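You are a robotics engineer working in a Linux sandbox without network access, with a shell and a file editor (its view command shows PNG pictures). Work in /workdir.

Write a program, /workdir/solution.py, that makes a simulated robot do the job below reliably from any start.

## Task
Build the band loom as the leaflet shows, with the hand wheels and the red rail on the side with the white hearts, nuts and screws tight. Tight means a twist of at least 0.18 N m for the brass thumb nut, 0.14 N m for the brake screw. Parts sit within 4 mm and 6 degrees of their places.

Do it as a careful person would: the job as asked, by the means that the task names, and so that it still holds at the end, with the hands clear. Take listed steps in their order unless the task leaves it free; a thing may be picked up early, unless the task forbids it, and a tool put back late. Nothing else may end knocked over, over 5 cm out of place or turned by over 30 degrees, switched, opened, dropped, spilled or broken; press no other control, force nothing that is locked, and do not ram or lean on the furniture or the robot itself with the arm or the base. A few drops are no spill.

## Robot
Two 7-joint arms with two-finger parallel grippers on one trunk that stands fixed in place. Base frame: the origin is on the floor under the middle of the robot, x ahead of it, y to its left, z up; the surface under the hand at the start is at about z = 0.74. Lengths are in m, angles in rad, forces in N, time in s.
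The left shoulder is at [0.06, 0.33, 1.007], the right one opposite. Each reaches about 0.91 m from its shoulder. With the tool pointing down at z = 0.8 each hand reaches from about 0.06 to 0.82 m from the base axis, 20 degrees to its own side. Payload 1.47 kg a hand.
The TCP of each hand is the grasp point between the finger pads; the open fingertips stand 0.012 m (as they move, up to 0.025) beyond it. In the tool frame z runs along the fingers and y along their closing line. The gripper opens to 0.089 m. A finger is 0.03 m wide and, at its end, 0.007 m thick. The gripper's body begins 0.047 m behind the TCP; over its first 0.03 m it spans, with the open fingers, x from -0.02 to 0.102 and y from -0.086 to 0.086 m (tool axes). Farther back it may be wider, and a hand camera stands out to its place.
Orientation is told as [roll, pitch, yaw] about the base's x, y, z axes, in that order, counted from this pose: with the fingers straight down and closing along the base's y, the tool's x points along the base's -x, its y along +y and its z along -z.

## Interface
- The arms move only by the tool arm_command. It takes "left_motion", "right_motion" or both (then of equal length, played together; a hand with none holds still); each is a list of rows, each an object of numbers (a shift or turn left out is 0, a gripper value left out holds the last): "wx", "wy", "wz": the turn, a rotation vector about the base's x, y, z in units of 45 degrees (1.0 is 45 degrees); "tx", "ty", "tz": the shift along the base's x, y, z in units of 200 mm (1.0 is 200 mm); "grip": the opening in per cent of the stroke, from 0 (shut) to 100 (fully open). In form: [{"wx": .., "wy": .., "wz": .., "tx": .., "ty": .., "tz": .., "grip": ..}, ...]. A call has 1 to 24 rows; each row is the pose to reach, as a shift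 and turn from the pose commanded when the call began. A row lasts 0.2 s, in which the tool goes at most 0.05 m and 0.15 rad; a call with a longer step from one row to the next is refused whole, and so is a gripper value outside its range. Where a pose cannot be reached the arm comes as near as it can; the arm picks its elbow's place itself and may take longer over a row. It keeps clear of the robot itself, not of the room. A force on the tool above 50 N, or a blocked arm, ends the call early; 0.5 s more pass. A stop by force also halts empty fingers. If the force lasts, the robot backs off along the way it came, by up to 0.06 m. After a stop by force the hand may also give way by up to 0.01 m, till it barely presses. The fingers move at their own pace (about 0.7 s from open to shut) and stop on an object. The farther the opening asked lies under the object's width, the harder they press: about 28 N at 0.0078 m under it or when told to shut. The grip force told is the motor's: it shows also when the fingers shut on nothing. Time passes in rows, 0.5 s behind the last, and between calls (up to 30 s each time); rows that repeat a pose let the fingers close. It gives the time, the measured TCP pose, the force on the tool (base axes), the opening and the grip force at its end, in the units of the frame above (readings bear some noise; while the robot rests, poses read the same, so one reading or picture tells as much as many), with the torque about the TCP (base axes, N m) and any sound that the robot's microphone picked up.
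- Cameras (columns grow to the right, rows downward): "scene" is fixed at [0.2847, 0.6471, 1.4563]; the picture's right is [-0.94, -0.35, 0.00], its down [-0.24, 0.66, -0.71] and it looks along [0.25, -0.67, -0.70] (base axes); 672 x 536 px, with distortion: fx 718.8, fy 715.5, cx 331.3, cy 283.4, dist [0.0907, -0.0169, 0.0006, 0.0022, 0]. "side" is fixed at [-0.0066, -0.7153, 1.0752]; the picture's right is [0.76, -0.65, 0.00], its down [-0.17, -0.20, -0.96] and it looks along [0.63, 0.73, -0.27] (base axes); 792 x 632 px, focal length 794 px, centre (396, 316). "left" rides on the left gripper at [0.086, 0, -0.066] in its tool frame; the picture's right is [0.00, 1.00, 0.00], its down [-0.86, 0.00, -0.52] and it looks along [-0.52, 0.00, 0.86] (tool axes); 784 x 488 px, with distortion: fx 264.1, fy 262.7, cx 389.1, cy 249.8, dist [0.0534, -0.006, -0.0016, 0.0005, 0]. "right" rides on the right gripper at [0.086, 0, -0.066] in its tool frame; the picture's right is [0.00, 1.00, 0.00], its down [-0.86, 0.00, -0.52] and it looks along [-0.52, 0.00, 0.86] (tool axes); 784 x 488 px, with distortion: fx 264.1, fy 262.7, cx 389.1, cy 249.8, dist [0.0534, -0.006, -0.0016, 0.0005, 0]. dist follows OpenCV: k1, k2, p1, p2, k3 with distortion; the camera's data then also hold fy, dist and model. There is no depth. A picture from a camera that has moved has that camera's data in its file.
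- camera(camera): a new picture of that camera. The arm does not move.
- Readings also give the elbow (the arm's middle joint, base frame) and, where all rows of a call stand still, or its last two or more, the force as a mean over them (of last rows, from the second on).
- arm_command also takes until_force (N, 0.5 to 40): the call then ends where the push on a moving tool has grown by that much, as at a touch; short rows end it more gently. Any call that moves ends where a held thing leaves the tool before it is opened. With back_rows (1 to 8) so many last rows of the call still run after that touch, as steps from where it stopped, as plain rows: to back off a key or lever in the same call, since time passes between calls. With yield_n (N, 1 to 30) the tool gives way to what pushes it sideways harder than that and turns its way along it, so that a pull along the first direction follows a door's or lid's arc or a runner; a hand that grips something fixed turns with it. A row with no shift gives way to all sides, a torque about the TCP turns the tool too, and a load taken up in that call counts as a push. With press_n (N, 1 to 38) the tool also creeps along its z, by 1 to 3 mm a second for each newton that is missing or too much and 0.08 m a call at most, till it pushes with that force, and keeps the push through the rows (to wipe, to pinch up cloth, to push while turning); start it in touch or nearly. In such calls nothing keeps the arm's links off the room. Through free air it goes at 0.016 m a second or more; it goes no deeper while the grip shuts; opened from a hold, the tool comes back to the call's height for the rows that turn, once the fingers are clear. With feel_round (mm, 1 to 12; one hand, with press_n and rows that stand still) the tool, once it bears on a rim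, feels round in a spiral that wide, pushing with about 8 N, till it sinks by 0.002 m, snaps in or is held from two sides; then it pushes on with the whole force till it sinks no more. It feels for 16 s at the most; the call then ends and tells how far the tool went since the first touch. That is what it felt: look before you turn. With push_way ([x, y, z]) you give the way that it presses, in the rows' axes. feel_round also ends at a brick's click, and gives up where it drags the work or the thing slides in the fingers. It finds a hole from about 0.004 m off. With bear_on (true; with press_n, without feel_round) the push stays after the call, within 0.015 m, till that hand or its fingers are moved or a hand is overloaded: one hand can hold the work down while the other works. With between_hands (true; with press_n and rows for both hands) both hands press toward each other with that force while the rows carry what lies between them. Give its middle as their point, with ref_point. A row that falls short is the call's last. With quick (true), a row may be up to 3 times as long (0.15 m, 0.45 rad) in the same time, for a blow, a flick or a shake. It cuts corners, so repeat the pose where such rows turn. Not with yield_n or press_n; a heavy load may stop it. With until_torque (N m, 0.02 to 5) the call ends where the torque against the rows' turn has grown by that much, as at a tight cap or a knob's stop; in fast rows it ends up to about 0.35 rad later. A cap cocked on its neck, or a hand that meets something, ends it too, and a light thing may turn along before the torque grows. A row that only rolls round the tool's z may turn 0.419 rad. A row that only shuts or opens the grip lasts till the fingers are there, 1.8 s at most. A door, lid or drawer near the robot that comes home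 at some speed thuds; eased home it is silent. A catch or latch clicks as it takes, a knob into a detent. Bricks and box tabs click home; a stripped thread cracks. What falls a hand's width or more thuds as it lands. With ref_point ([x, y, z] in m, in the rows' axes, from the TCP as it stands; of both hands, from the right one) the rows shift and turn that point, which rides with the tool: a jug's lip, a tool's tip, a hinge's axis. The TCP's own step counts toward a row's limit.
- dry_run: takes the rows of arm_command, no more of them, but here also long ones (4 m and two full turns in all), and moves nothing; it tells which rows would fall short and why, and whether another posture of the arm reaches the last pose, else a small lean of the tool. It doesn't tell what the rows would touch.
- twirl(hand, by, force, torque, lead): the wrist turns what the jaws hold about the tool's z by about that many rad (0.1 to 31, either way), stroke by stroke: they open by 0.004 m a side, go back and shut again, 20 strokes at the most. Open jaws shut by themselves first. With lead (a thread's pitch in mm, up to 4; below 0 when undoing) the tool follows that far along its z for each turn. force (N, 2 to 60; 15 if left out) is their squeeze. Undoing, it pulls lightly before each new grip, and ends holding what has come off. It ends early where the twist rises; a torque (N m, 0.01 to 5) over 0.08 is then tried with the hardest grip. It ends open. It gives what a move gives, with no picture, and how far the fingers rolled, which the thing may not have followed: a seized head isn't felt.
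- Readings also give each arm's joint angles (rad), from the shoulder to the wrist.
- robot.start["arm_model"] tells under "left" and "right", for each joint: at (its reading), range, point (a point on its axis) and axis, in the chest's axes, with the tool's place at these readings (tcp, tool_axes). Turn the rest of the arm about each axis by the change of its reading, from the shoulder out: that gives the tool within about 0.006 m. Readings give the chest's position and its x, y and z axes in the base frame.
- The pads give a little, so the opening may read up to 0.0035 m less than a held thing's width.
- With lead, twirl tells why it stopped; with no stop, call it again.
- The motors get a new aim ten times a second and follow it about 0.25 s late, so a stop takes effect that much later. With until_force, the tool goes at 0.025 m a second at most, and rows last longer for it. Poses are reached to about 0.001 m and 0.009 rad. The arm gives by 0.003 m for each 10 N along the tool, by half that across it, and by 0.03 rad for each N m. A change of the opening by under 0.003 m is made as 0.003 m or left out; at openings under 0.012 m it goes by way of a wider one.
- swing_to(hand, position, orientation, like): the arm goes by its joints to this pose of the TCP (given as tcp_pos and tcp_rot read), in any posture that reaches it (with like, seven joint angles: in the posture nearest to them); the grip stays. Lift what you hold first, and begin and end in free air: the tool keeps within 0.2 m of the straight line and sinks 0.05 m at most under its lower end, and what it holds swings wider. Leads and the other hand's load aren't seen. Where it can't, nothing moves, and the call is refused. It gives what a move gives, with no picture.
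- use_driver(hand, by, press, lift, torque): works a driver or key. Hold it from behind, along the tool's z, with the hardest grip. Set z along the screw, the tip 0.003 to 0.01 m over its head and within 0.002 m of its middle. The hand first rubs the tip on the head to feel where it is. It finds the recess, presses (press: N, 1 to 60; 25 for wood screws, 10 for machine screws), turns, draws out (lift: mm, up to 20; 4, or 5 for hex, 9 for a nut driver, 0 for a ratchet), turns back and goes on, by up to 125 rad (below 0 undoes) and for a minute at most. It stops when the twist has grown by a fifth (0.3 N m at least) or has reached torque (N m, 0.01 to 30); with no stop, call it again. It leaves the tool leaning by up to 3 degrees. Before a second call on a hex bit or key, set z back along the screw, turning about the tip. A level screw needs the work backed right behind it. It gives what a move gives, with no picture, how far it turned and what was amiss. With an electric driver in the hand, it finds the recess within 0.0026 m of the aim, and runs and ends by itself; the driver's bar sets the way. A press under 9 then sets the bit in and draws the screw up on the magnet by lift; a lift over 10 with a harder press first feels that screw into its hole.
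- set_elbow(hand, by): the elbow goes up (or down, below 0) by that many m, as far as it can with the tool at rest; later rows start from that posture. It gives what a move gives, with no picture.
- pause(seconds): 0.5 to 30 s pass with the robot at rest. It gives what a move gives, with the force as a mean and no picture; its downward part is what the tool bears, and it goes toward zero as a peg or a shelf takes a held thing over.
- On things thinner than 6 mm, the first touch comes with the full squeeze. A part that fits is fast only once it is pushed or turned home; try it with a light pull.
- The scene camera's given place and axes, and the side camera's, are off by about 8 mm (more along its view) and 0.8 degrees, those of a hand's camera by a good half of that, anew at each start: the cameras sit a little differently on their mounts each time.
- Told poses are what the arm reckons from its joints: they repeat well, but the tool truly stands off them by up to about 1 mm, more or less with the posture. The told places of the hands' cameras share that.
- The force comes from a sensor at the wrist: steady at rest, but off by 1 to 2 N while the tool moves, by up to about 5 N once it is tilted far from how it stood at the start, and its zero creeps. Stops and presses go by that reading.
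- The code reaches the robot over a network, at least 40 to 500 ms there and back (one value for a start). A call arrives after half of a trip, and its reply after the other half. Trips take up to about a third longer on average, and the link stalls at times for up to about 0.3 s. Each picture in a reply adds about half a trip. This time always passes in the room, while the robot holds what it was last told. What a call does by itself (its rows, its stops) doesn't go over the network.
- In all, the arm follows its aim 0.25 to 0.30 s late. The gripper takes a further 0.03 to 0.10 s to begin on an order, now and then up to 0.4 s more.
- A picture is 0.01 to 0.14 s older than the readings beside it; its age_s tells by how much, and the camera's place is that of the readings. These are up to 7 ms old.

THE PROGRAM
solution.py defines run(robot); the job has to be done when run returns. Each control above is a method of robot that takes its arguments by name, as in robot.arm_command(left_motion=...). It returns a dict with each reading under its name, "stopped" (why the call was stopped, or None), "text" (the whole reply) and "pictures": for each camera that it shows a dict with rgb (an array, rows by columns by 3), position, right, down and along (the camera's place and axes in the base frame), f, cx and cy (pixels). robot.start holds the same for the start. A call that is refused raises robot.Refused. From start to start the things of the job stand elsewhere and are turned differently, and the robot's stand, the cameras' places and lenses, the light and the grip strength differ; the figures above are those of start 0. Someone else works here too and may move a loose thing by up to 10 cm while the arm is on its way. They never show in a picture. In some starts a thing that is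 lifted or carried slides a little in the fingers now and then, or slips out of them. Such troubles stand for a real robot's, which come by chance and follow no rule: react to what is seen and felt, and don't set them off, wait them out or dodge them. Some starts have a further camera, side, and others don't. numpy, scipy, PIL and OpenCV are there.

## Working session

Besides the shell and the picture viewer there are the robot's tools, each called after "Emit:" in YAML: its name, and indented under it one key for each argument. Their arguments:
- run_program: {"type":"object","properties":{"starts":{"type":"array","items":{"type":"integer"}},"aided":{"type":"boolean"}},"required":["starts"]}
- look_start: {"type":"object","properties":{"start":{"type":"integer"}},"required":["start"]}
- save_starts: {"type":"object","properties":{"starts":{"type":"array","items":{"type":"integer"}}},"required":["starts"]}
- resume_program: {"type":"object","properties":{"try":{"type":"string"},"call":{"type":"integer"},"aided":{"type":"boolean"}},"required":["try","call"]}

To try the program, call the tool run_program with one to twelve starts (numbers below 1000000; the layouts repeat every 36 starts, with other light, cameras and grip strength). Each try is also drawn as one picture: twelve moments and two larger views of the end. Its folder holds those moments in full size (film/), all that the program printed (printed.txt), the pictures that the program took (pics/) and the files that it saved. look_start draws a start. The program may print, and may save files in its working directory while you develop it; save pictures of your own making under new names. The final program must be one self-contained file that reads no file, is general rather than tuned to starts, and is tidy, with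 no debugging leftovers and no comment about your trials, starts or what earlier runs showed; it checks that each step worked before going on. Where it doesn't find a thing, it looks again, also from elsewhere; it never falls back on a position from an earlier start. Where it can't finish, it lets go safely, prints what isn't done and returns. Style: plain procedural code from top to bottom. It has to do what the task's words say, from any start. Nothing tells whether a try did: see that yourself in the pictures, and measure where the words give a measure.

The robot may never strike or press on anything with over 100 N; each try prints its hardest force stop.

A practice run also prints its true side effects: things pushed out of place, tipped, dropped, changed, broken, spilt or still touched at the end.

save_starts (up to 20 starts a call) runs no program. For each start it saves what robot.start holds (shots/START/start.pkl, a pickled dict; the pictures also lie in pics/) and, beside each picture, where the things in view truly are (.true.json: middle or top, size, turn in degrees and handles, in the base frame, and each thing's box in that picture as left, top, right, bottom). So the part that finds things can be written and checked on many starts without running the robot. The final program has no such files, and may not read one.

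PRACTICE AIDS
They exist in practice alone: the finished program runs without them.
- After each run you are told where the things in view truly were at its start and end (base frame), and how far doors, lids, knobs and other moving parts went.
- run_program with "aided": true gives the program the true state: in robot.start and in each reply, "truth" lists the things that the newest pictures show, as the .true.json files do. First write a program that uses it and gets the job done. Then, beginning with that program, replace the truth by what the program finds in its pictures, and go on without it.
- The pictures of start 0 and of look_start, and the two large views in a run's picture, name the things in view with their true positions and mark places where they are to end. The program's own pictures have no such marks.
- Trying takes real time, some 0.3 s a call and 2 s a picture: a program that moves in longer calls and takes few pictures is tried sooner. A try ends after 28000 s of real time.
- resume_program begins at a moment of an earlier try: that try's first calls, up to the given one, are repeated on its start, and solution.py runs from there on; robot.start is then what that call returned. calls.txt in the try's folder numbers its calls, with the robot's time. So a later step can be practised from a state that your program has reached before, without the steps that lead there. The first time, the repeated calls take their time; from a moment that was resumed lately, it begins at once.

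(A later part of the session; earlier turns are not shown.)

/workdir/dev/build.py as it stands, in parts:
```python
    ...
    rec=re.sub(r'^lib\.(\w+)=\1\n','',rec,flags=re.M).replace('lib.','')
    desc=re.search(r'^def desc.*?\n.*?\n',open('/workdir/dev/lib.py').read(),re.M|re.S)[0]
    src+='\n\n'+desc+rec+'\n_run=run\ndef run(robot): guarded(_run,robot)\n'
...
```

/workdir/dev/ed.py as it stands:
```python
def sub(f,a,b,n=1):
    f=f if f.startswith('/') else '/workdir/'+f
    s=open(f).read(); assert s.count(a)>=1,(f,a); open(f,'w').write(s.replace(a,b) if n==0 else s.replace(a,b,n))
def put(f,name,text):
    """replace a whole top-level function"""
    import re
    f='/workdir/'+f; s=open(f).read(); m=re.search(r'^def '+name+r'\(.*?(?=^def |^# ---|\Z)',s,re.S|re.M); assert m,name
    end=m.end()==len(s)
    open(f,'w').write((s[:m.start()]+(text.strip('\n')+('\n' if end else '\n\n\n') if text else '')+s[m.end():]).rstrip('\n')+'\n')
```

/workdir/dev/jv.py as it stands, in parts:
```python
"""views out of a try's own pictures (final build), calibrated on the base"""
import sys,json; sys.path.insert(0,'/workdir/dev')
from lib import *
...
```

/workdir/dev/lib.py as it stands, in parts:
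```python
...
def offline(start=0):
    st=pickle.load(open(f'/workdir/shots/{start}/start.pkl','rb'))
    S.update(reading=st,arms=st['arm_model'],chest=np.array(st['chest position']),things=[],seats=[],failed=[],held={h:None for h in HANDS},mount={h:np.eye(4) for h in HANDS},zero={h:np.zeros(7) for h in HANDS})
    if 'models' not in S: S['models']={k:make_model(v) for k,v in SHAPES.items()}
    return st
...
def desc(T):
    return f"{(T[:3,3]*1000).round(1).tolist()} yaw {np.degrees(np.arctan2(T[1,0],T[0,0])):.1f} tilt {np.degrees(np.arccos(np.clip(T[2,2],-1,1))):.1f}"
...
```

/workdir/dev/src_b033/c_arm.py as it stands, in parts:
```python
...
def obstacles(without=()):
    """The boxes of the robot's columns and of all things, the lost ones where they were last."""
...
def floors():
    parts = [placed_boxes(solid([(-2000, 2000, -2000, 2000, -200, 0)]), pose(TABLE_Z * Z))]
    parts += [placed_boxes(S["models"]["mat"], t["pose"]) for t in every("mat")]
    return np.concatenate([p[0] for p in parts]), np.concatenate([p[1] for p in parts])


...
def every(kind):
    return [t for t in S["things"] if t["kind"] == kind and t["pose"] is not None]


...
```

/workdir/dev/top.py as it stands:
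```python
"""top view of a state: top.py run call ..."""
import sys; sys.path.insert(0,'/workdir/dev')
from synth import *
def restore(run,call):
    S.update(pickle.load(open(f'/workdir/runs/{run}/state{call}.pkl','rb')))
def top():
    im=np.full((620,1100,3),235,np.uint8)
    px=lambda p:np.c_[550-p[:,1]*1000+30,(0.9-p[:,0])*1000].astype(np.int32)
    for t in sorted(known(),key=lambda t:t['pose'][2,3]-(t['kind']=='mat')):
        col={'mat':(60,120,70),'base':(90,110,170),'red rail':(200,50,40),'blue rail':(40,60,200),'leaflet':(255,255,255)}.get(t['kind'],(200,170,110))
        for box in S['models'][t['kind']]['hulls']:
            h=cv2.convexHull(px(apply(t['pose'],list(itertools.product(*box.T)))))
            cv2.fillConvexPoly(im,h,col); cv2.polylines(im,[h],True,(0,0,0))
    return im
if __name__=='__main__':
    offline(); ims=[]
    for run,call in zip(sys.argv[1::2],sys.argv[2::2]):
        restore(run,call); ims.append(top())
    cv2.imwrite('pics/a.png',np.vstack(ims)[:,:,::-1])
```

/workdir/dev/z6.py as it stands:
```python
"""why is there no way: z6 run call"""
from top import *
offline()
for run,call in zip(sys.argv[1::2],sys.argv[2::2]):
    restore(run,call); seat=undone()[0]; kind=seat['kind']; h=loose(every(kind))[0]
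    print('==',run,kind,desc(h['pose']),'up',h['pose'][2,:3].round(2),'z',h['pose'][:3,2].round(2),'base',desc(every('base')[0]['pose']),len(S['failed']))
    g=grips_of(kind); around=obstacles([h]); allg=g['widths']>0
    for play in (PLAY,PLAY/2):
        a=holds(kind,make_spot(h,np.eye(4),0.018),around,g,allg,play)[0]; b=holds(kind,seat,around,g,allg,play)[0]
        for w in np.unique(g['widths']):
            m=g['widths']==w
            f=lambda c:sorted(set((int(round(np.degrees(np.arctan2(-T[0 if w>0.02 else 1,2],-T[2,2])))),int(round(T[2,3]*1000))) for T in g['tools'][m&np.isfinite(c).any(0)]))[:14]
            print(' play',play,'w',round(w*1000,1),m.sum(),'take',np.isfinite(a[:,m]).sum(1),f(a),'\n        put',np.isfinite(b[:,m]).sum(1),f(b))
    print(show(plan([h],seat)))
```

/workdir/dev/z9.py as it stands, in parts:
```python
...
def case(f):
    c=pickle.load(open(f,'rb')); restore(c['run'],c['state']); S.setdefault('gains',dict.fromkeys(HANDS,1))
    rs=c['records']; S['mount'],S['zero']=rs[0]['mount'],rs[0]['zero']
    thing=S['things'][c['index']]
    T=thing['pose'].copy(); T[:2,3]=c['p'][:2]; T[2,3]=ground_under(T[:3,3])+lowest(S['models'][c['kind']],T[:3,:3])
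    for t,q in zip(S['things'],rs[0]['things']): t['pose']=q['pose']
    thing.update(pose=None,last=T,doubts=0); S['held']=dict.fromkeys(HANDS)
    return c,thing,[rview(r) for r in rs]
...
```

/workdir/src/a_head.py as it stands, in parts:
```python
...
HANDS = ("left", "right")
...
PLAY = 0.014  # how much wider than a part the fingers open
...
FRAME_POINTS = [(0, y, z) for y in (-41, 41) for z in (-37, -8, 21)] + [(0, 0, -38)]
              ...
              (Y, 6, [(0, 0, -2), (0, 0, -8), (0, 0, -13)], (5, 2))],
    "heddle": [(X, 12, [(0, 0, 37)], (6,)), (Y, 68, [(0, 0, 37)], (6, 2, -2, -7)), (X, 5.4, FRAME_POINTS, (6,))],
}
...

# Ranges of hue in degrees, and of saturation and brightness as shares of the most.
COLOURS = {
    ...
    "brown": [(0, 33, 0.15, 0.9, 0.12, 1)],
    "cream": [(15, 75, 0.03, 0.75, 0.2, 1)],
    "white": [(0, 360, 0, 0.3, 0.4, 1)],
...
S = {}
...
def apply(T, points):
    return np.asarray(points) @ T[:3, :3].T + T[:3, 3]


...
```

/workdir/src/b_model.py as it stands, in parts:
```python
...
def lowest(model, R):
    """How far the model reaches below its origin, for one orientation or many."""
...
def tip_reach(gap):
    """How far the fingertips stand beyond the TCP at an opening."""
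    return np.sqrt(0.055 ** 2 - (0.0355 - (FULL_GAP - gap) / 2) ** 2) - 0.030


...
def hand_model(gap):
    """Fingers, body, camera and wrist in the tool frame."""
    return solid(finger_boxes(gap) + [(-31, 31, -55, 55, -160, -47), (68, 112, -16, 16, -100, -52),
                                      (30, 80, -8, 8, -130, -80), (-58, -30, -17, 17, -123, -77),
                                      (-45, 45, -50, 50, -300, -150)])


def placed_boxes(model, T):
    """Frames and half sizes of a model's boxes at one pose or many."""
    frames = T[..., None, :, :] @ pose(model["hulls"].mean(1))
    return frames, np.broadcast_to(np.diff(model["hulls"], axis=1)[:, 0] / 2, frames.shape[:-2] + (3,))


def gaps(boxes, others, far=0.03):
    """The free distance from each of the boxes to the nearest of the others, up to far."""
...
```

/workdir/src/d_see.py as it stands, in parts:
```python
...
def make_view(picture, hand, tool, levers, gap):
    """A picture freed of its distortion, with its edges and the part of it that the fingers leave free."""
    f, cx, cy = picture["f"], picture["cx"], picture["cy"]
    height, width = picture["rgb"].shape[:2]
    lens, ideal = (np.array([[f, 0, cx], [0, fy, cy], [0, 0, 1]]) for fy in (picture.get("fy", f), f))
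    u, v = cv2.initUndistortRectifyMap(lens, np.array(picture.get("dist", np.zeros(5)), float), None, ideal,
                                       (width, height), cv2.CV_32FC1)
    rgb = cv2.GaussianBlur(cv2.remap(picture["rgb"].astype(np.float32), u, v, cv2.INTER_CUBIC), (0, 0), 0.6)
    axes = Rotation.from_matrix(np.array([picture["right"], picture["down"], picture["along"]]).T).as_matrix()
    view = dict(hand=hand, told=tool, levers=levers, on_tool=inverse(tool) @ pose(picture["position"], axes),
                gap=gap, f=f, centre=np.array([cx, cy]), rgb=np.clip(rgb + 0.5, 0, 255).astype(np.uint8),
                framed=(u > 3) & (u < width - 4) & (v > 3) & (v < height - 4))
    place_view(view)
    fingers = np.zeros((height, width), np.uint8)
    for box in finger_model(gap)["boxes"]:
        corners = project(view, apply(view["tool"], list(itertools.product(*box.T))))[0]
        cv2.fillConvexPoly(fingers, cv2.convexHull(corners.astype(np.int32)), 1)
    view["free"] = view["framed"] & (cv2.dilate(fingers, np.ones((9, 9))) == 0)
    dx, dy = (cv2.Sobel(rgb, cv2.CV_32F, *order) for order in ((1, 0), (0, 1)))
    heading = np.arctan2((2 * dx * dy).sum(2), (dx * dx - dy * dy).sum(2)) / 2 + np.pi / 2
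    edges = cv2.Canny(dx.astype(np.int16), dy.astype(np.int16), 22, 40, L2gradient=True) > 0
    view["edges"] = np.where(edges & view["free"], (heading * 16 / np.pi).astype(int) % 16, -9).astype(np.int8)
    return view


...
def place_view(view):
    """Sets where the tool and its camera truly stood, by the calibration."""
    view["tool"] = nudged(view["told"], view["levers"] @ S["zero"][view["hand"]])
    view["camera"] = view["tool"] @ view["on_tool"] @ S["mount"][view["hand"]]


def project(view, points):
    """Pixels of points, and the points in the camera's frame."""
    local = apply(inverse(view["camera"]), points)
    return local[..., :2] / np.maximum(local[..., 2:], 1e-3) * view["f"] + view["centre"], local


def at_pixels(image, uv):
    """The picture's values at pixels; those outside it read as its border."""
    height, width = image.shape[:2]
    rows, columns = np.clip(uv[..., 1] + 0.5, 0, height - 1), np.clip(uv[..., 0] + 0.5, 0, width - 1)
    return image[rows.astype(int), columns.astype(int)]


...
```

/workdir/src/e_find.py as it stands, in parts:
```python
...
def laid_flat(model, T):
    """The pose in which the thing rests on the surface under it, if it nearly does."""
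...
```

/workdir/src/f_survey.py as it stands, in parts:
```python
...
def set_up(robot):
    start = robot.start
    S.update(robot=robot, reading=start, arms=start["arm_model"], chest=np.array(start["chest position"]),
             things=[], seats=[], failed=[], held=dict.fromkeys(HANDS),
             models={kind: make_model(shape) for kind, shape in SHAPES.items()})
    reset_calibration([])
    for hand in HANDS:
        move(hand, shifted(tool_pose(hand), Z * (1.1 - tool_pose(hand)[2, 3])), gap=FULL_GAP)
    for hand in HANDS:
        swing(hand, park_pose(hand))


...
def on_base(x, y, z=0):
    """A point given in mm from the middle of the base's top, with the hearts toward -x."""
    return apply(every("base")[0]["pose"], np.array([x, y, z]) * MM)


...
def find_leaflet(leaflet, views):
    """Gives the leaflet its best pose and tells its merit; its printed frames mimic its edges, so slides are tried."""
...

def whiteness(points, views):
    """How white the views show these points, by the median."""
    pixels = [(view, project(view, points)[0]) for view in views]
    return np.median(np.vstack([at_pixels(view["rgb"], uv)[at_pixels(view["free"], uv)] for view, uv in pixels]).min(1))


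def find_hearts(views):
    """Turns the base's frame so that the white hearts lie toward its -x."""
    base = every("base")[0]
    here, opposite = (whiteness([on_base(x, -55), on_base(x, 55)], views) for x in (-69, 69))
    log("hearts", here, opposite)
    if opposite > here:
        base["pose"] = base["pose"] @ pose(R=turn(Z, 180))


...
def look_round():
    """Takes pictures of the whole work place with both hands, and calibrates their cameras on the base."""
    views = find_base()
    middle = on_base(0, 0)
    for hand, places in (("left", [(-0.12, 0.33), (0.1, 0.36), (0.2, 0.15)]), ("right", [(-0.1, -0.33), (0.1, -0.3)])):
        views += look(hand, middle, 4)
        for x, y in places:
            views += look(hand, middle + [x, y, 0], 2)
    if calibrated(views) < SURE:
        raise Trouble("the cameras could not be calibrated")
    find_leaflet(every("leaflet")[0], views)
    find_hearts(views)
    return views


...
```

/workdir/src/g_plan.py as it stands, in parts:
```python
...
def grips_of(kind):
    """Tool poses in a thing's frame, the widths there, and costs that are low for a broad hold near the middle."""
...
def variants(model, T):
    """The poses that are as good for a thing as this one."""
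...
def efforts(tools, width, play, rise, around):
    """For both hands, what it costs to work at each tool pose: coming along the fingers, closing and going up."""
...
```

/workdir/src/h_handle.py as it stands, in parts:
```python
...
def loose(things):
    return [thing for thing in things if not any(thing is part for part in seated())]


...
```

```bash
cd /workdir/dev; cat > /tmp/e1.py <<'E'
import sys; sys.path.insert(0,'/workdir/dev')
from ed import *
sub('src/a_head.py','''    "cream": [(15, 75, 0.03, 0.75, 0.2, 1)],''','''    "cream": [(15, 75, 0.03, 0.75, 0.2, 1), (0, 360, 0, 0.1, 0.6, 1)],''')
sub('src/a_head.py','''# Ranges of hue in degrees''','''BASE_BLUE = np.array([0.77, 1, 1.27])  # red, green and blue of the base in a picture with no colour cast

# Ranges of hue in degrees''')
sub('src/d_see.py','''    place_view(view)
    fingers =''','''    place_view(view)
    balance_view(view)
    fingers =''')
sub('src/d_see.py','''def project(view, points):''','''def balance_view(view):
    """Takes the camera's colour cast out of a picture; what is blown out stays white."""
    gains = S["gains"][view["hand"]]
    view["rgb"] = np.minimum(view["rgb"] * gains + 0.5, 255 * gains.min()).astype(np.uint8)


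def project(view, points):''')
put('src/f_survey.py','whiteness','''
def shown_colour(points, views):
    """The median colour in which the views show these points."""
    pixels = [(view, project(view, points)[0]) for view in views]
    return np.median(np.vstack([at_pixels(view["rgb"], uv)[at_pixels(view["free"], uv)] for view, uv in pixels]), 0)


def balance_colours(views):
    """Finds each camera's colour cast by the blue of the base."""
    points = [on_base(x, y) for x in (-30, 0, 30) for y in range(-130, 131, 20)]
    for hand in {view["hand"] for view in views}:
        rgb = shown_colour(points, [view for view in views if view["hand"] == hand]) + 0.01
        S["gains"][hand] = np.clip(BASE_BLUE * rgb[1] / rgb, 0.85, 1.18)
    for view in views:
        balance_view(view)
''')
sub('src/f_survey.py','''(whiteness([on_base(x, -55), on_base(x, 55)], views) for x in (-69, 69))''','''(shown_colour([on_base(x, -55), on_base(x, 55)], views).min() for x in (-69, 69))''')
sub('src/f_survey.py','''    find_leaflet(every("leaflet")[0], views)
    find_hearts''','''    balance_colours(views)
    find_leaflet(every("leaflet")[0], views)
    find_hearts''')
sub('src/f_survey.py','''held=dict.fromkeys(HANDS),
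''','''held=dict.fromkeys(HANDS), gains=dict.fromkeys(HANDS, np.ones(3)),
''')
sub('dev/lib.py',"failed=[],held=","failed=[],gains={h:np.ones(3) for h in HANDS},held=")
sub('dev/z9.py',"; S.setdefault('gains',dict.fromkeys(HANDS,1))","")
E
python3 /tmp/e1.py; cat jv.py; cat rec.py; grep -n "def offline" *.py
```

```text
"""views out of a try's own pictures (final build), calibrated on the base"""
import sys,json; sys.path.insert(0,'/workdir/dev')
from lib import *
import lib
lib.log=lambda *a:None
def jviews(run,a,b):
    out=[]
    for j in sorted(glob.glob(f'/workdir/runs/{run}/pics/*.json'),key=lambda f:int(f.split('/')[-1].split('_')[0])):
        k,h=j.split('/')[-1][:-5].split('_'); k=int(k)
        if not a<=k<=b or h not in HANDS or k==0: continue
        c=json.load(open(j)); c['rgb']=cv2.imread(j[:-5]+'.png')[:,:,::-1].copy()
        cam=pose(c['position'],Rotation.from_matrix(np.array([c['right'],c['down'],c['along']]).T).as_matrix())
        tool=cam@inverse(pose(CAMERA_AT,Rotation.from_matrix(CAMERA_AXES).as_matrix()))
        v=make_view(c,h,tool,np.zeros((6,7)),FULL_GAP); v['k']=k; out.append(v)
    return out
def jsetup(run,last=60):
    offline(); views=jviews(run,1,last); base,leaflet=add('base','leaflet')
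    find([base],views[:3][::-1],(0.55,0),(0.35,0.4),0.15); find([leaflet],views[:3],(0.8,0),0.3,0.15)
    base['pose']=levelled(base['pose'],BASE_Z)
    if base['pose'][0,0]<0: base['pose']=base['pose']@pose(R=turn(Z,180))
    calibrate(views,np.geomspace(20,1.5,40)); find_mat(views)
    return views
"""dev: logging and recording around the src modules"""
import lib,pickle,time,traceback,numpy as np,cv2,resource
from lib import S,desc
T0=time.time(); NP=[0]; TRUTH=[None]
def log(*a):
    with open('log.txt','a') as f: print(f"[{time.time()-T0:4.0f} {S['reading']['time'] if 'reading' in S else 0:4.0f}]",*a,file=f)
lib.log=log
lib.say=lambda *a:None
_cmd=lib.command; NC=[0]
def command(control,**k):
    try: r=_cmd(control,**k)
    except Exception as e: log('REFUSED',control,str(e)[:300]); raise
    NC[0]+=1
    if control=='camera':
        h=k['camera']; p=dict(r['pictures'][h]); p['rgb']=cv2.imencode('.png',p['rgb'])[1]; TRUTH[0]=r.get('truth')
        with open('rec.bin','ab') as f: pickle.dump(dict(picture=p,hand=h,tool=lib.joint_state(h)[0],levers=lib.joint_state(h)[1],gap=lib.finger_gap(h),truth=r.get('truth'),call=NC[0],mount=dict(S['mount']),zero=dict(S['zero']),things=[dict(kind=t['kind'],pose=t['pose']) for t in S['things']],held=S['held'][h] and dict(kind=S['held'][h]['kind'],in_hand=S['held'][h]['in_hand'],width=S['held'][h]['width'])),f)
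        log(f'#{NC[0]} picture {NP[0]}',h); NP[0]+=1
    else:
        h=k.get('hand') or ('left' if 'left_motion' in k else 'right')
        o={a:b for a,b in k.items() if a not in('hand','left_motion','right_motion','position','orientation','like','push_way')}
        log(f"#{NC[0]} {control[:5]} {h[0]} n={len(k.get(h+'_motion',[]))} {o or ''} p={np.round(np.array(r[h+'_tcp_pos'])*1000,1).tolist()} r={np.round(np.degrees(r[h+'_tcp_rot'])).astype(int).tolist()} F={r[h+'_contact_force']} gap={r[h+'_finger_gap']*1000:.1f} q357={np.round(r[h+'_joint angles'],1)[[2,4,6]].tolist()} {(r['stopped'] or '').replace('the force on the tool changed by as much as was asked; the commanded pose now lies on the row','touch').split(chr(39)+'s line')[0]}")
        extra=[l for l in r['text'].split('\n') if l and not l.startswith(('left_','right_','chest','time','left joints','right joints','stopped','truth'))]
        if extra: log('    ',extra)
    return r
lib.command=command
lib.desc=desc
def checkpoint(tag=''):
    if S['reading']['time']>4200: raise RuntimeError('dev time cap')
    pickle.dump({k:v for k,v in S.items() if k not in('robot','models')},open(f'state{NC[0]}.pkl','wb')); log(f'=== checkpoint {NC[0]} {tag} {resource.getrusage(0).ru_maxrss>>10}MB cpu {time.process_time():.0f}')
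    if NC[0] and not S.get('listed'):
        S['listed']=1
        for t in S['things']: log('  have',t['kind'],desc(t['pose']),round(t.get('merit',0),2))
lib.checkpoint=checkpoint
def restore(robot,path):
    S.update(pickle.load(open(path,'rb'))); S['robot']=robot; S['reading']=robot.start
    S['models']={k:lib.make_model(v) for k,v in lib.SHAPES.items()}; NC[0]=int(path.split('state')[-1][:-4])
def show_truth(kinds=None):
    for t in (TRUTH[0] or []):
        k=lib.NAMES.get(t['name'],t['name'])
        if kinds is None or k in kinds: log('   truth',k,t['centre'],t.get('yaw'),t.get('tilt'))
def guarded(f,*a):
    try: f(*a)
    except Exception: print(traceback.format_exc()[-900:]); log(traceback.format_exc())
    log('END')
lib.py:8:def offline(start=0):
```

```bash
cd /workdir/dev; export OMP_NUM_THREADS=1; for r in 4018 4024; do ls ../runs/033_start$r/state* | sed 's/.*state//; s/.pkl//' | sort -n | tail -4 | tr '\n' ' '; echo; done; ls ../runs/drops | head -50; cat drop.py; cat wo.py; cat synth.py
```

```text
802 813 819 825 
635 641 648 654 
stateblue_rail1_10.pkl
stateblue_rail1_13.pkl
stateblue_rail1_17.pkl
stateblue_rail1_20.pkl
stateblue_rail1_25.pkl
stateblue_rail1_33.pkl
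stateblue_rail1_38.pkl
stateblue_rail1_9.pkl
stategrooved_post1_16.pkl
stategrooved_post1_3.pkl
stateheddle1_11.pkl
stateheddle1_17.pkl
stateheddle1_25.pkl
stateheddle1_26.pkl
stateheddle1_27.pkl
stateheddle3022_0.pkl
statenotched_post1_29.pkl
statenut1_19.pkl
statenut1_22.pkl
statenut1_25.pkl
statenut1_29.pkl
statenut1_34.pkl
statenut1_35.pkl
statered_rail1_0.pkl
statered_rail1_13.pkl
statered_rail1_2.pkl
statered_rail1_23.pkl
statered_rail1_3.pkl
statered_rail1_36.pkl
statered_rail1_4.pkl
statescrew1_16.pkl
statescrew1_20.pkl
statescrew1_23.pkl
statescrew1_33.pkl
statewasher1_0.pkl
statewasher1_1.pkl
statewasher1_14.pkl
statewasher1_15.pkl
statewasher1_18.pkl
statewasher1_19.pkl
statewasher1_29.pkl
statewasher1_38.pkl
"""random resting poses after a drop: which have no plan"""
import sys; sys.path.insert(0,'/workdir/dev')
from top import *
rng=np.random.default_rng(int(sys.argv[1])); N=int(sys.argv[2]); kinds=sys.argv[3].split(',')
for kind in kinds:
    bad=0
    for n in range(N):
        s=int(rng.choice([0,2,3,5,6,8,9,12,16,19,21,30])); synth(s,kind)
        same=[q for q in S['seats'] if q['kind']==kind]
        for seat in same[:rng.integers(len(same))]: put_in(seat)
        seat=undone()[0] if kind not in('screw','heddle') else [q for q in same if not q['part']][0]
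        seat=[q for q in same if not q['part']][0]
        for q in S['seats']: q['tight']=True
        thing=loose(every(kind))[0]; model=S['models'][kind]; around=obstacles([thing]); a,b=thing['pose'][:3,3].copy(),spot_pose(seat)[:3,3]
        Rs=orientations(model,0.004,False)
        def rest(p,R):
            T=pose(p,R); body=apply(T,model['edges'][:,:3]); g=ground_under(p); T[2,3]=g+lowest(model,R)+1e-4
            return T
        def free(T):
            return gaps(placed_boxes(model,T),around).min()>-1e-5
        for _ in range(500):
            R=Rs[rng.integers(len(Rs))]; p=a+(b-a)*rng.uniform(0.05,0.7)+rng.normal(0,0.035,3)
            T=rest(p,R)
            if free(T): break
        else: continue
        d=turn(Z,rng.uniform(0,360))@X
        for _ in range(rng.integers(0,30)):
            U=rest(T[:3,3]+0.002*d,R)
            if not free(U): break
            T=U
        thing['pose']=T; way=plan([thing],seat)
        if way['cost']>99:
            bad+=1; loc=inverse(every('base')[0]['pose'])@T
            print('  NO',kind,s,(loc[:3,3]*1000).round(),'up',T[2,:3].round(1),'yaw',np.degrees(np.arctan2(T[1,0],T[0,0])).round(),flush=True)
            pickle.dump({k:v for k,v in S.items() if k not in('robot','models')},open(f'/workdir/runs/drops/state{kind.replace(" ","_")}{sys.argv[1]}_{n}.pkl','wb'))
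    print(kind,bad,'of',N,flush=True)
import sys; sys.path.insert(0,'/workdir/dev')
from top import *
offline()
for run,call in zip(sys.argv[1::2],sys.argv[2::2]):
    restore(run,call)
    kind=call[:-1].rstrip('0123456789_').replace('_',' ') if run=='drops' else undone()[0]['kind']
    seat=[q for q in S['seats'] if q['kind']==kind and not q['part']][0]; thing=loose(every(kind))[0]
    print('==',run,call,(inverse(every('base')[0]['pose'])@thing['pose'])[:3,3].round(3),thing['pose'][2,:3].round(1),flush=True)
    for _ in range(3):
        t=time.time(); way=plan([thing],seat); t1=time.time()-t
        if way['cost']<99 and (_ or run=='drops'): print('   OK',show(way)[:30],f'{t1:.0f}s'); break
        thing["last"]=thing["pose"]; t=time.time()
        try: w=way_out(thing)
        except Trouble as e: print('   STUCK'); break
        print('   ',w['hand'],'top' if w['on_top'] else 'side',w['shift'].round(3),round(w['worth'],1),f'{time.time()-t:.0f}s',flush=True)
        thing['pose']=shifted(thing['pose'],w['shift'])
"""a state from the true places of a layout"""
import sys,copy; sys.path.insert(0,'/workdir/dev')
import lib
from lib import *
lib.log=lambda *a:None
def synth(s,upto=None):
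    offline(s); T=true_list(s)
    st=pickle.load(open('/workdir/runs/018_start131/state54.pkl','rb'))
    th=st['things']; w=[t for t in T if t['kind']=='warp beam'][0]; w0=[t for t in true_list(23) if t['kind']=='warp beam'][0]
    d=(np.array(w['centre'])-w0['centre'])*[1,1,0]
    for t in th: t['pose']=shifted(t['pose'],d)
    for kind in ('notched post','grooved post','red rail','blue rail','washer','nut'):
        for t,q in zip([t for t in th if t['kind']==kind],[q for q in T if q['kind']==kind]):
            R=turn(Z,q['yaw'])
            if 'post' in kind and q['tilt']>30:
                thick=q['foot_top_z'][1]-q['foot_top_z'][0]
                if abs(thick-0.032)<0.001: R=turn(Z,-8)@turn(Y,90)
                else: R=R@turn(X,90); R=R if R[0,2]>0 else turn(Z,q['yaw'])@turn(X,-90)
            if 'rail' in kind and q['tilt']>0:
                R=min([R@turn(Y,a*q['tilt']) for a in(-1,1)],key=lambda R:R[0,0]*R[2,0])
            t['pose']=pose(q['centre'],R)
    S['things']=th; S['seats']=seats()
    for seat in S['seats']:
        if seat['kind']==upto: break
        if upto: put_in(seat)
def put_in(seat,t=None):
    t=t or loose(every(seat['kind']))[0]; t['pose']=spot_pose(seat); seat['part']=t
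def show(way):
    g=way['grip']; f=lambda T:np.round(np.degrees(Rotation.from_matrix(T[:3,:3]@TOOL_AT_ZERO).as_euler('xyz'))).tolist()
    return f"{way['cost']:.1f} {way['hand']} {'final' if 'kind' in way['spot'] else 'stop'} grip {(g[:3,3]*1000).round().tolist()} w{way['width']*1000:.0f} take {f(way['take'])} put {f(way['put'])}"
if __name__=='__main__':
    for s in map(int,sys.argv[1:]):
        synth(s,'red rail'); out=[]
        for seat in S['seats'][8:10]:
            t0=time.time(); way=plan(every(seat['kind']),seat); out.append(f"{seat['kind']} {show(way)} {time.time()-t0:.0f}s"); put_in(seat)
        print(s,*out,sep=' | ',flush=True)
```

```bash
cd /workdir/dev; export OMP_NUM_THREADS=1; python3 z6.py 033_start4000 1054 033_start4012 891 033_start4018 825 033_start4024 654 drops heddle3022_0 2>&1 | cut -c1-260
```

```text
== 033_start4000 heddle [395.6, 255.7, 754.3] yaw -2.6 tilt 84.5 up [1.  0.  0.1] z [-1.  -0.   0.1] base [459.7, 30.4, 772.0] yaw -0.1 tilt 0.0 0
 play 0.014 w 5.4 146 take [0 0] [] 
        put [0 0] []
 play 0.014 w 12.0 28 take [0 0] [] 
        put [14 14] [(-45, 50), (-30, 53), (-15, 55), (0, 56), (15, 55), (30, 53), (45, 50)]
 play 0.014 w 68.0 42 take [0 4] [(-75, 42), (75, 42)] 
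        put [18 18] [(-60, 47), (-45, 52), (-30, 55), (-15, 57), (0, 54), (0, 58), (15, 57), (30, 55), (45, 52), (60, 47)]
 play 0.007 w 5.4 146 take [0 0] [] 
        put [0 0] []
 play 0.007 w 12.0 28 take [0 0] [] 
        put [14 14] [(-45, 50), (-30, 53), (-15, 55), (0, 56), (15, 55), (30, 53), (45, 50)]
 play 0.007 w 68.0 42 take [0 4] [(-75, 42), (75, 42)] 
        put [18 16] [(-60, 47), (-45, 49), (-45, 52), (-30, 55), (-15, 57), (0, 58), (15, 57), (30, 55), (45, 49), (45, 52), (60, 47)]
inf left final grip [-0.0, 18.0, 32.0] w12 take [-91.0, 5.0, -15.0] put [180.0, 75.0, -0.0]
== 033_start4012 heddle [647.5, -374.2, 772.1] yaw 178.8 tilt 90.4 up [ 0.9   0.43 -0.01] z [ 0.01  1.   -0.01] base [608.3, -70.0, 772.0] yaw -0.4 tilt 0.0 14
 play 0.014 w 5.4 146 take [0 0] [] 
        put [0 0] []
 play 0.014 w 12.0 28 take [0 0] [] 
        put [14 14] [(-45, 50), (-30, 53), (-15, 55), (0, 56), (15, 55), (30, 53), (45, 50)]
 play 0.014 w 68.0 42 take [0 0] [] 
        put [16 18] [(-60, 47), (-45, 52), (-30, 55), (-15, 57), (0, 54), (0, 58), (15, 57), (30, 55), (45, 52), (60, 47)]
 play 0.007 w 5.4 146 take [0 0] [] 
        put [0 0] []
 play 0.007 w 12.0 28 take [0 0] [] 
        put [14 14] [(-45, 50), (-30, 53), (-15, 55), (0, 56), (15, 55), (30, 53), (45, 50)]
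 play 0.007 w 68.0 42 take [0 0] [] 
        put [14 16] [(-60, 47), (-45, 52), (-30, 55), (-15, 57), (0, 58), (15, 57), (30, 55), (45, 52), (60, 47)]
inf left final grip [-0.0, 18.0, 32.0] w12 take [-65.0, 6.0, -104.0] put [180.0, 75.0, -0.0]
== 033_start4018 heddle [583.7, -193.7, 772.5] yaw 154.0 tilt 114.2 up [ 0.91 -0.   -0.41] z [-0.82  0.39 -0.41] base [560.5, 29.0, 772.0] yaw 0.0 tilt 0.0 4
 play 0.014 w 5.4 146 take [0 0] [] 
        put [0 0] []
 play 0.014 w 12.0 28 take [0 0] [] 
        put [14 14] [(-45, 50), (-30, 53), (-15, 55), (0, 56), (15, 55), (30, 53), (45, 50)]
 play 0.014 w 68.0 42 take [0 0] [] 
        put [16 18] [(-60, 47), (-45, 52), (-30, 55), (-15, 57), (0, 54), (0, 58), (15, 57), (30, 55), (45, 52), (60, 47)]
 play 0.007 w 5.4 146 take [0 0] [] 
        put [0 0] []
 play 0.007 w 12.0 28 take [0 0] [] 
        put [14 14] [(-45, 50), (-30, 53), (-15, 55), (0, 56), (15, 55), (30, 53), (45, 50)]
 play 0.007 w 68.0 42 take [0 0] [] 
        put [14 16] [(-60, 47), (-45, 52), (-30, 55), (-15, 57), (0, 58), (15, 57), (30, 55), (45, 52), (60, 47)]
inf left final grip [-0.0, 18.0, 32.0] w12 take [-84.0, -23.0, -42.0] put [180.0, 75.0, 0.0]
== 033_start4024 heddle [594.8, -195.7, 768.6] yaw -80.0 tilt 70.6 up [0.94 0.07 0.33] z [-0.36  0.87  0.33] base [559.8, -19.6, 772.0] yaw -0.1 tilt 0.0 1
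 play 0.014 w 5.4 146 take [0 0] [] 
        put [0 0] []
 play 0.014 w 12.0 28 take [0 0] [] 
        put [14 14] [(-45, 50), (-30, 53), (-15, 55), (0, 56), (15, 55), (30, 53), (45, 50)]
 play 0.014 w 68.0 42 take [0 0] [] 
        put [16 18] [(-60, 47), (-45, 52), (-30, 55), (-15, 57), (0, 54), (0, 58), (15, 57), (30, 55), (45, 52), (60, 47)]
 play 0.007 w 5.4 146 take [0 0] [] 
        put [0 0] []
 play 0.007 w 12.0 28 take [0 0] [] 
        put [14 14] [(-45, 50), (-30, 53), (-15, 55), (0, 56), (15, 55), (30, 53), (45, 50)]
 play 0.007 w 68.0 42 take [0 0] [] 
        put [14 16] [(-60, 47), (-45, 52), (-30, 55), (-15, 57), (0, 58), (15, 57), (30, 55), (45, 52), (60, 47)]
inf left final grip [-0.0, 18.0, 32.0] w12 take [-91.0, 20.0, -84.0] put [180.0, 75.0, -0.0]
== drops heddle [650.6, -200.8, 795.3] yaw 172.1 tilt 91.6 up [-0.27  0.96 -0.03] z [ 0.14  0.99 -0.03] base [559.9, -70.3, 772.0] yaw 0.1 tilt 0.0 0
 play 0.014 w 5.4 146 take [ 8 44] [(-150, -54), (-150, -53), (-135, -51), (-135, -50), (-120, -47), (-120, -46), (-105, -43), (-105, -42), (-90, -38), (-90, -37), (-75, -33), (-75, -32), (-60, -28), (-45, -24)] 
        put [0 0] []
 play 0.014 w 12.0 28 take [0 0] [] 
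        put [14 14] [(-45, 50), (-30, 53), (-15, 55), (0, 56), (15, 55), (30, 53), (45, 50)]
 play 0.014 w 68.0 42 take [0 0] [] 
        put [8 8] [(-15, 57), (0, 54), (0, 58), (15, 57)]
 play 0.007 w 5.4 146 take [ 8 44] [(-150, -54), (-150, -53), (-135, -51), (-135, -50), (-120, -47), (-120, -46), (-105, -43), (-105, -42), (-90, -38), (-90, -37), (-75, -33), (-75, -32), (-60, -28), (-45, -24)] 
        put [0 0] []
 play 0.007 w 12.0 28 take [0 0] [] 
        put [14 14] [(-45, 50), (-30, 53), (-15, 55), (0, 56), (15, 55), (30, 53), (45, 50)]
 play 0.007 w 68.0 42 take [0 0] [] 
        put [32 34] [(-60, 47), (-45, 49), (-45, 52), (-30, 52), (-30, 55), (-15, 50), (-15, 53), (-15, 57), (0, 50), (0, 54), (0, 58), (15, 50), (15, 53), (15, 57)]
inf left final grip [-0.0, 18.0, 32.0] w12 take [16.0, 13.0, -94.0] put [180.0, 75.0, 0.0]
```

```bash
cd /workdir/dev; export OMP_NUM_THREADS=1; cat > /tmp/e2.py <<'E'
import sys; sys.path.insert(0,'/workdir/dev')
from ed import *
sub('src/a_head.py','''    "heddle": [(X, 12, [(0, 0, 37)], (6,)), (Y, 68, [(0, 0, 37)], (6, 2, -2, -7)), (X, 5.4, FRAME_POINTS, (6,))],''','''    "heddle": [(X, 12, [(0, 0, 37)], (6,)), (Y, 68, [(0, 0, z) for z in (34, 37, 42, 50)], (6, 2, -2, -4.5, -7)),
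               (X, 5.4, FRAME_POINTS, (6,)), (Z, 74, [(0, -53, -8), (0, 53, -8)], (14, 6, 2, -2))],''')
E
python3 /tmp/e2.py; python3 z6.py 033_start4000 1054 033_start4012 891 033_start4018 825 033_start4024 654 drops heddle3022_0 2>&1 | grep -v "w 5.4\|w 12" | grep -A1 "^==\|take\|grip" | grep -v "^--" | cut -c1-230
```

```text
== 033_start4000 heddle [395.6, 255.7, 754.3] yaw -2.6 tilt 84.5 up [1.  0.  0.1] z [-1.  -0.   0.1] base [459.7, 30.4, 772.0] yaw -0.1 tilt 0.0 0
        put [0 0] []
 play 0.014 w 68.0 168 take [ 0 16] [(-75, 39), (-75, 42), (-75, 53), (-75, 54), (75, 39), (75, 42), (75, 53), (75, 54)] 
        put [76 74] [(-60, 44), (-60, 46), (-60, 47), (-60, 50), (-60, 56), (-45, 49), (-45, 51), (-45, 52), (-45, 54), (-45, 59), (-30, 54), (-30, 55), (-30, 57), (-15, 54)]
 play 0.014 w 74.0 60 take [4 0] [(-90, -8), (90, -8)] 
        put [0 0] []
 play 0.007 w 68.0 168 take [10 36] [(-105, 44), (-105, 45), (-90, 50), (-75, 39), (-75, 42), (-75, 53), (-75, 54), (75, 39), (75, 42), (75, 53), (75, 54), (90, 50), (105, 44), (105, 45)] 
        put [72 68] [(-60, 44), (-60, 46), (-60, 47), (-60, 50), (-60, 56), (-45, 49), (-45, 51), (-45, 52), (-45, 54), (-45, 59), (-30, 52), (-30, 54), (-30, 55), (-30, 57)]
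 play 0.007 w 74.0 60 take [4 0] [(-90, -8), (90, -8)] 
        put [0 0] []
7.1 left stop grip [-13.0, 0.0, 50.0] w68 take [-0.0, -6.0, -180.0] put [-0.0, -2.0, 90.0]
== 033_start4012 heddle [647.5, -374.2, 772.1] yaw 178.8 tilt 90.4 up [ 0.9   0.43 -0.01] z [ 0.01  1.   -0.01] base [608.3, -70.0, 772.0] yaw -0.4 tilt 0.0 14
        put [0 0] []
 play 0.014 w 68.0 168 take [0 0] [] 
        put [64 76] [(-60, 44), (-60, 46), (-60, 47), (-60, 50), (-60, 56), (-45, 49), (-45, 51), (-45, 52), (-45, 54), (-45, 59), (-30, 54), (-30, 55), (-30, 57), (-15, 54)]
 play 0.014 w 74.0 60 take [0 6] [(-90, -8), (90, -8)] 
        put [0 0] []
 play 0.007 w 68.0 168 take [0 0] [] 
        put [58 66] [(-60, 44), (-60, 46), (-60, 47), (-60, 50), (-60, 56), (-45, 49), (-45, 51), (-45, 52), (-45, 54), (-45, 59), (-30, 54), (-30, 55), (-30, 57), (-15, 57)]
 play 0.007 w 74.0 60 take [0 6] [(-90, -8), (90, -8)] 
        put [0 0] []
inf left final grip [-0.0, 18.0, 32.0] w12 take [-65.0, 6.0, -104.0] put [180.0, 75.0, -0.0]
== 033_start4018 heddle [583.7, -193.7, 772.5] yaw 154.0 tilt 114.2 up [ 0.91 -0.   -0.41] z [-0.82  0.39 -0.41] base [560.5, 29.0, 772.0] yaw 0.0 tilt 0.0 4
        put [0 0] []
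 play 0.014 w 68.0 168 take [0 0] [] 
        put [64 70] [(-60, 44), (-60, 46), (-60, 47), (-60, 50), (-60, 56), (-45, 51), (-45, 52), (-45, 54), (-45, 59), (-30, 54), (-30, 55), (-30, 57), (-15, 57), (-15, 58)]
 play 0.014 w 74.0 60 take [0 0] [] 
        put [0 0] []
 play 0.007 w 68.0 168 take [0 0] [] 
        put [58 58] [(-60, 44), (-60, 46), (-60, 47), (-60, 50), (-60, 56), (-45, 51), (-45, 52), (-45, 54), (-45, 59), (-30, 54), (-30, 55), (-30, 57), (-15, 57), (-15, 58)]
 play 0.007 w 74.0 60 take [0 0] [] 
        put [0 0] []
inf left final grip [-0.0, 18.0, 32.0] w12 take [-84.0, -23.0, -42.0] put [180.0, 75.0, 0.0]
== 033_start4024 heddle [594.8, -195.7, 768.6] yaw -80.0 tilt 70.6 up [0.94 0.07 0.33] z [-0.36  0.87  0.33] base [559.8, -19.6, 772.0] yaw -0.1 tilt 0.0 1
        put [0 0] []
 play 0.014 w 68.0 168 take [0 0] [] 
        put [70 74] [(-60, 44), (-60, 46), (-60, 47), (-60, 50), (-60, 56), (-45, 49), (-45, 51), (-45, 52), (-45, 54), (-45, 59), (-30, 54), (-30, 55), (-30, 57), (-15, 54)]
 play 0.014 w 74.0 60 take [0 0] [] 
        put [0 0] []
 play 0.007 w 68.0 168 take [0 0] [] 
        put [60 58] [(-60, 44), (-60, 46), (-60, 47), (-60, 50), (-60, 56), (-45, 49), (-45, 51), (-45, 52), (-45, 54), (-45, 59), (-30, 54), (-30, 55), (-30, 57), (-15, 57)]
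 play 0.007 w 74.0 60 take [0 0] [] 
        put [0 0] []
inf left final grip [-0.0, 18.0, 32.0] w12 take [-91.0, 20.0, -84.0] put [180.0, 75.0, -0.0]
== drops heddle [650.6, -200.8, 795.3] yaw 172.1 tilt 91.6 up [-0.27  0.96 -0.03] z [ 0.14  0.99 -0.03] base [559.9, -70.3, 772.0] yaw 0.1 tilt 0.0 0
        put [0 0] []
 play 0.014 w 68.0 168 take [0 0] [] 
        put [32 32] [(-15, 57), (-15, 58), (-15, 59), (0, 54), (0, 55), (0, 57), (0, 58), (0, 59), (0, 60), (15, 57), (15, 58), (15, 59)]
 play 0.014 w 74.0 60 take [0 0] [] 
        put [0 0] []
 play 0.007 w 68.0 168 take [0 0] [] 
        put [110 116] [(-60, 44), (-60, 46), (-60, 47), (-60, 50), (-60, 56), (-45, 49), (-45, 51), (-45, 52), (-45, 54), (-45, 59), (-30, 49), (-30, 52), (-30, 53), (-30, 54)]
 play 0.007 w 74.0 60 take [0 0] [] 
        put [0 0] []
inf left final grip [-0.0, 18.0, 32.0] w12 take [16.0, 13.0, -94.0] put [180.0, 75.0, 0.0]
```

```bash
cd /workdir/dev; export OMP_NUM_THREADS=1; cat > z12.py <<'E'
from top import *
offline()
for run,call in zip(sys.argv[1::2],sys.argv[2::2]):
    restore(run,call); h=loose(every('heddle'))[0]; T=h['pose']
    if '4000' in run: T=laid_flat(S['models']['heddle'],T)
    print('==',run,desc(T),'low',T[2,3]-lowest(S['models']['heddle'],T[:3,:3]))
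    g=grips_of('heddle'); around=obstacles([h])
    for V in variants(S['models']['heddle'],T):
      for G,w in zip(g['tools'],g['widths']):
        U=V@G
        if abs(w-0.068)<1e-4 and U[2,2]<-0.6 and G[1,1]>0:
            b=placed_boxes(hand_model(w+PLAY/2),U); tip=apply(G,Z*tip_reach(w))
            fl=gaps(b,floors()).min(); ar=gaps(b,around)
            if fl>0: print(int(round(np.degrees(np.arctan2(-G[0,2],-G[2,2])))),(tip*1000).round(1),'floor %.1f'%(fl*1000),'things %.1f'%(ar.min()*1000),ar.argmin(),efforts(U[None],w,PLAY/2,0.03,around).ravel().round(1))
E
python3 z12.py 033_start4000 1054 033_start4018 825 033_start4024 654; cd ..; python3 dev/top.py 033_start4018 825 033_start4024 654
```

```text
== 033_start4000 [395.6, 255.7, 752.6] yaw 0.1 tilt 87.7 low 0.748
60 [ 1.7  0.  35. ] floor 2.5 things 21.6 2 [inf inf]
75 [ 1.9  0.  34.5] floor 6.6 things 8.2 6 [inf 0.5]
60 [ 3.9  0.  36.3] floor 4.7 things 21.6 2 [inf inf]
60 [ 1.7  0.  38. ] floor 2.6 things 21.6 2 [inf inf]
75 [ 1.9  0.  37.5] floor 6.7 things 11.2 6 [inf 0.1]
90 [-6.  0. 50.] floor 2.0 things 7.7 6 [inf 0.5]
75 [-1.9  0.  49.5] floor 3.3 things 21.6 2 [inf 0.1]
90 [-2.  0. 50.] floor 6.0 things 7.7 6 [inf 0.5]
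90 [ 2.  0. 50.] floor 10.0 things 7.7 6 [inf 0.5]
105 [ 1.9  0.  49.5] floor 6.0 things 5.8 6 [inf 0.8]
105 [ 4.3  0.  48.8] floor 8.3 things 5.8 6 [inf 0.9]
-75 [-1.9  0.  34.5] floor 6.6 things 8.2 7 [inf 0.4]
-60 [-1.7  0.  35. ] floor 2.5 things 21.6 3 [inf inf]
-60 [-3.9  0.  36.3] floor 4.7 things 21.6 3 [inf inf]
-45 [-3.2  0.  37.2] floor 0.6 things -25.7 12 [inf inf]
-75 [-1.9  0.  37.5] floor 6.7 things 11.2 7 [inf 0.1]
-60 [-1.7  0.  38. ] floor 2.6 things 21.6 3 [inf inf]
-90 [ 6.  0. 50.] floor 2.0 things 7.7 7 [0.4 0.4]
-90 [ 2.  0. 50.] floor 6.0 things 7.7 7 [0.4 0.4]
-75 [ 1.9  0.  49.5] floor 3.3 things 21.6 3 [inf 0.1]
-105 [-1.9  0.  49.5] floor 6.0 things 5.8 7 [0.7 0.8]
-90 [-2.  0. 50.] floor 10.0 things 7.7 7 [0.4 0.4]
-105 [-4.3  0.  48.8] floor 8.3 things 5.8 7 [0.7 0.8]
== 033_start4018 [583.7, -193.7, 772.5] yaw 154.0 tilt 114.2 low 0.7488402968048216
90 [ 2.  0. 50.] floor 1.3 things -23.3 7 [inf inf]
105 [ 1.9  0.  49.5] floor 5.3 things -14.0 7 [inf inf]
105 [ 4.3  0.  48.8] floor 7.8 things -14.0 7 [inf inf]
-75 [-1.9  0.  34.5] floor 4.0 things -26.3 6 [inf inf]
-75 [-1.9  0.  37.5] floor 2.8 things -27.8 6 [inf inf]
-105 [-1.9  0.  49.5] floor 5.3 things -14.0 6 [inf inf]
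-90 [-2.  0. 50.] floor 1.3 things -23.3 6 [inf inf]
-105 [-4.3  0.  48.8] floor 7.8 things -14.0 6 [inf inf]
== 033_start4024 [594.8, -195.7, 768.6] yaw -80.0 tilt 70.6 low 0.7476777235871732
30 [-1.   0.  32.3] floor 10.4 things -20.5 8 [inf inf]
30 [ 1.   0.  35.7] floor 13.5 things -23.0 6 [inf inf]
45 [ 1.4  0.  35.4] floor 25.9 things -19.3 5 [inf inf]
60 [ 1.7  0.  35. ] floor 29.9 things -12.3 5 [inf inf]
75 [ 1.9  0.  34.5] floor 30.0 things -11.0 3 [inf inf]
30 [ 2.3  0.  37.9] floor 15.4 things -23.6 3 [inf inf]
45 [ 3.2  0.  37.2] floor 28.2 things -17.5 3 [inf inf]
60 [ 3.9  0.  36.3] floor 30.0 things -11.0 3 [inf inf]
30 [-1.   0.  35.3] floor 11.4 things -22.5 6 [inf inf]
45 [-1.4  0.  35.6] floor 23.3 things -19.9 5 [inf inf]
30 [ 1.   0.  38.7] floor 14.5 things -24.5 6 [inf inf]
45 [ 1.4  0.  38.4] floor 26.9 things -19.5 3 [inf inf]
60 [ 1.7  0.  38. ] floor 30.0 things -11.2 5 [inf inf]
75 [ 1.9  0.  37.5] floor 30.0 things -11.0 3 [inf inf]
30 [-3.   0.  36.8] floor 10.1 things -21.1 6 [inf inf]
45 [-4.2  0.  37.8] floor 21.4 things -19.2 3 [inf inf]
30 [-1.   0.  40.3] floor 13.1 things -24.2 6 [inf inf]
45 [-1.4  0.  40.6] floor 25.0 things -22.9 3 [inf inf]
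60 [-1.7  0.  41. ] floor 28.7 things -15.2 3 [inf inf]
45 [-4.2  0.  45.8] floor 24.0 things -22.8 3 [inf inf]
60 [-5.2  0.  47. ] floor 27.4 things -21.7 3 [inf inf]
75 [-5.8  0.  48.4] floor 28.9 things -16.1 3 [inf inf]
90 [-6.  0. 50.] floor 25.3 things -14.1 5 [inf inf]
75 [-1.9  0.  49.5] floor 30.0 things -16.1 3 [inf inf]
90 [-2.  0. 50.] floor 29.1 things -12.4 3 [inf inf]
90 [ 2.  0. 50.] floor 30.0 things -12.3 3 [inf inf]
105 [ 1.9  0.  49.5] floor 28.9 things -11.0 3 [inf inf]
105 [ 4.3  0.  48.8] floor 30.0 things -11.0 3 [inf inf]
-30 [ 1.   0.  32.3] floor 19.0 things -20.5 8 [inf inf]
-75 [-1.9  0.  34.5] floor 30.0 things -11.0 2 [inf inf]
-60 [-1.7  0.  35. ] floor 29.9 things -12.3 4 [inf inf]
-45 [-1.4  0.  35.4] floor 25.9 things -19.3 4 [inf inf]
-30 [-1.   0.  35.7] floor 22.1 things -23.0 7 [inf inf]
-60 [-3.9  0.  36.3] floor 30.0 things -11.0 2 [inf inf]
-45 [-3.2  0.  37.2] floor 28.2 things -17.5 2 [inf inf]
-30 [-2.3  0.  37.9] floor 24.0 things -23.6 2 [inf inf]
-45 [ 1.4  0.  35.6] floor 23.3 things -19.9 4 [inf inf]
-30 [ 1.   0.  35.3] floor 20.0 things -22.5 7 [inf inf]
-75 [-1.9  0.  37.5] floor 30.0 things -11.0 2 [inf inf]
-60 [-1.7  0.  38. ] floor 30.0 things -11.2 4 [inf inf]
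-45 [-1.4  0.  38.4] floor 26.9 things -19.5 2 [inf inf]
-30 [-1.   0.  38.7] floor 23.1 things -24.5 7 [inf inf]
-45 [ 4.2  0.  37.8] floor 21.4 things -19.2 2 [inf inf]
-30 [ 3.   0.  36.8] floor 18.7 things -21.1 7 [inf inf]
-60 [ 1.7  0.  41. ] floor 28.7 things -15.2 2 [inf inf]
-45 [ 1.4  0.  40.6] floor 25.0 things -22.9 2 [inf inf]
-30 [ 1.   0.  40.3] floor 21.7 things -24.2 7 [inf inf]
-90 [ 6.  0. 50.] floor 25.3 things -14.1 4 [inf inf]
-75 [ 5.8  0.  48.4] floor 28.9 things -16.1 2 [inf inf]
-60 [ 5.2  0.  47. ] floor 27.4 things -21.7 2 [inf inf]
-45 [ 4.2  0.  45.8] floor 24.0 things -22.8 2 [inf inf]
-90 [ 2.  0. 50.] floor 29.1 things -12.4 2 [inf inf]
-75 [ 1.9  0.  49.5] floor 30.0 things -16.1 2 [inf inf]
-105 [-1.9  0.  49.5] floor 28.9 things -11.0 2 [inf inf]
-90 [-2.  0. 50.] floor 30.0 things -12.3 2 [inf inf]
-105 [-4.3  0.  48.8] floor 30.0 things -11.0 2 [inf inf]
```

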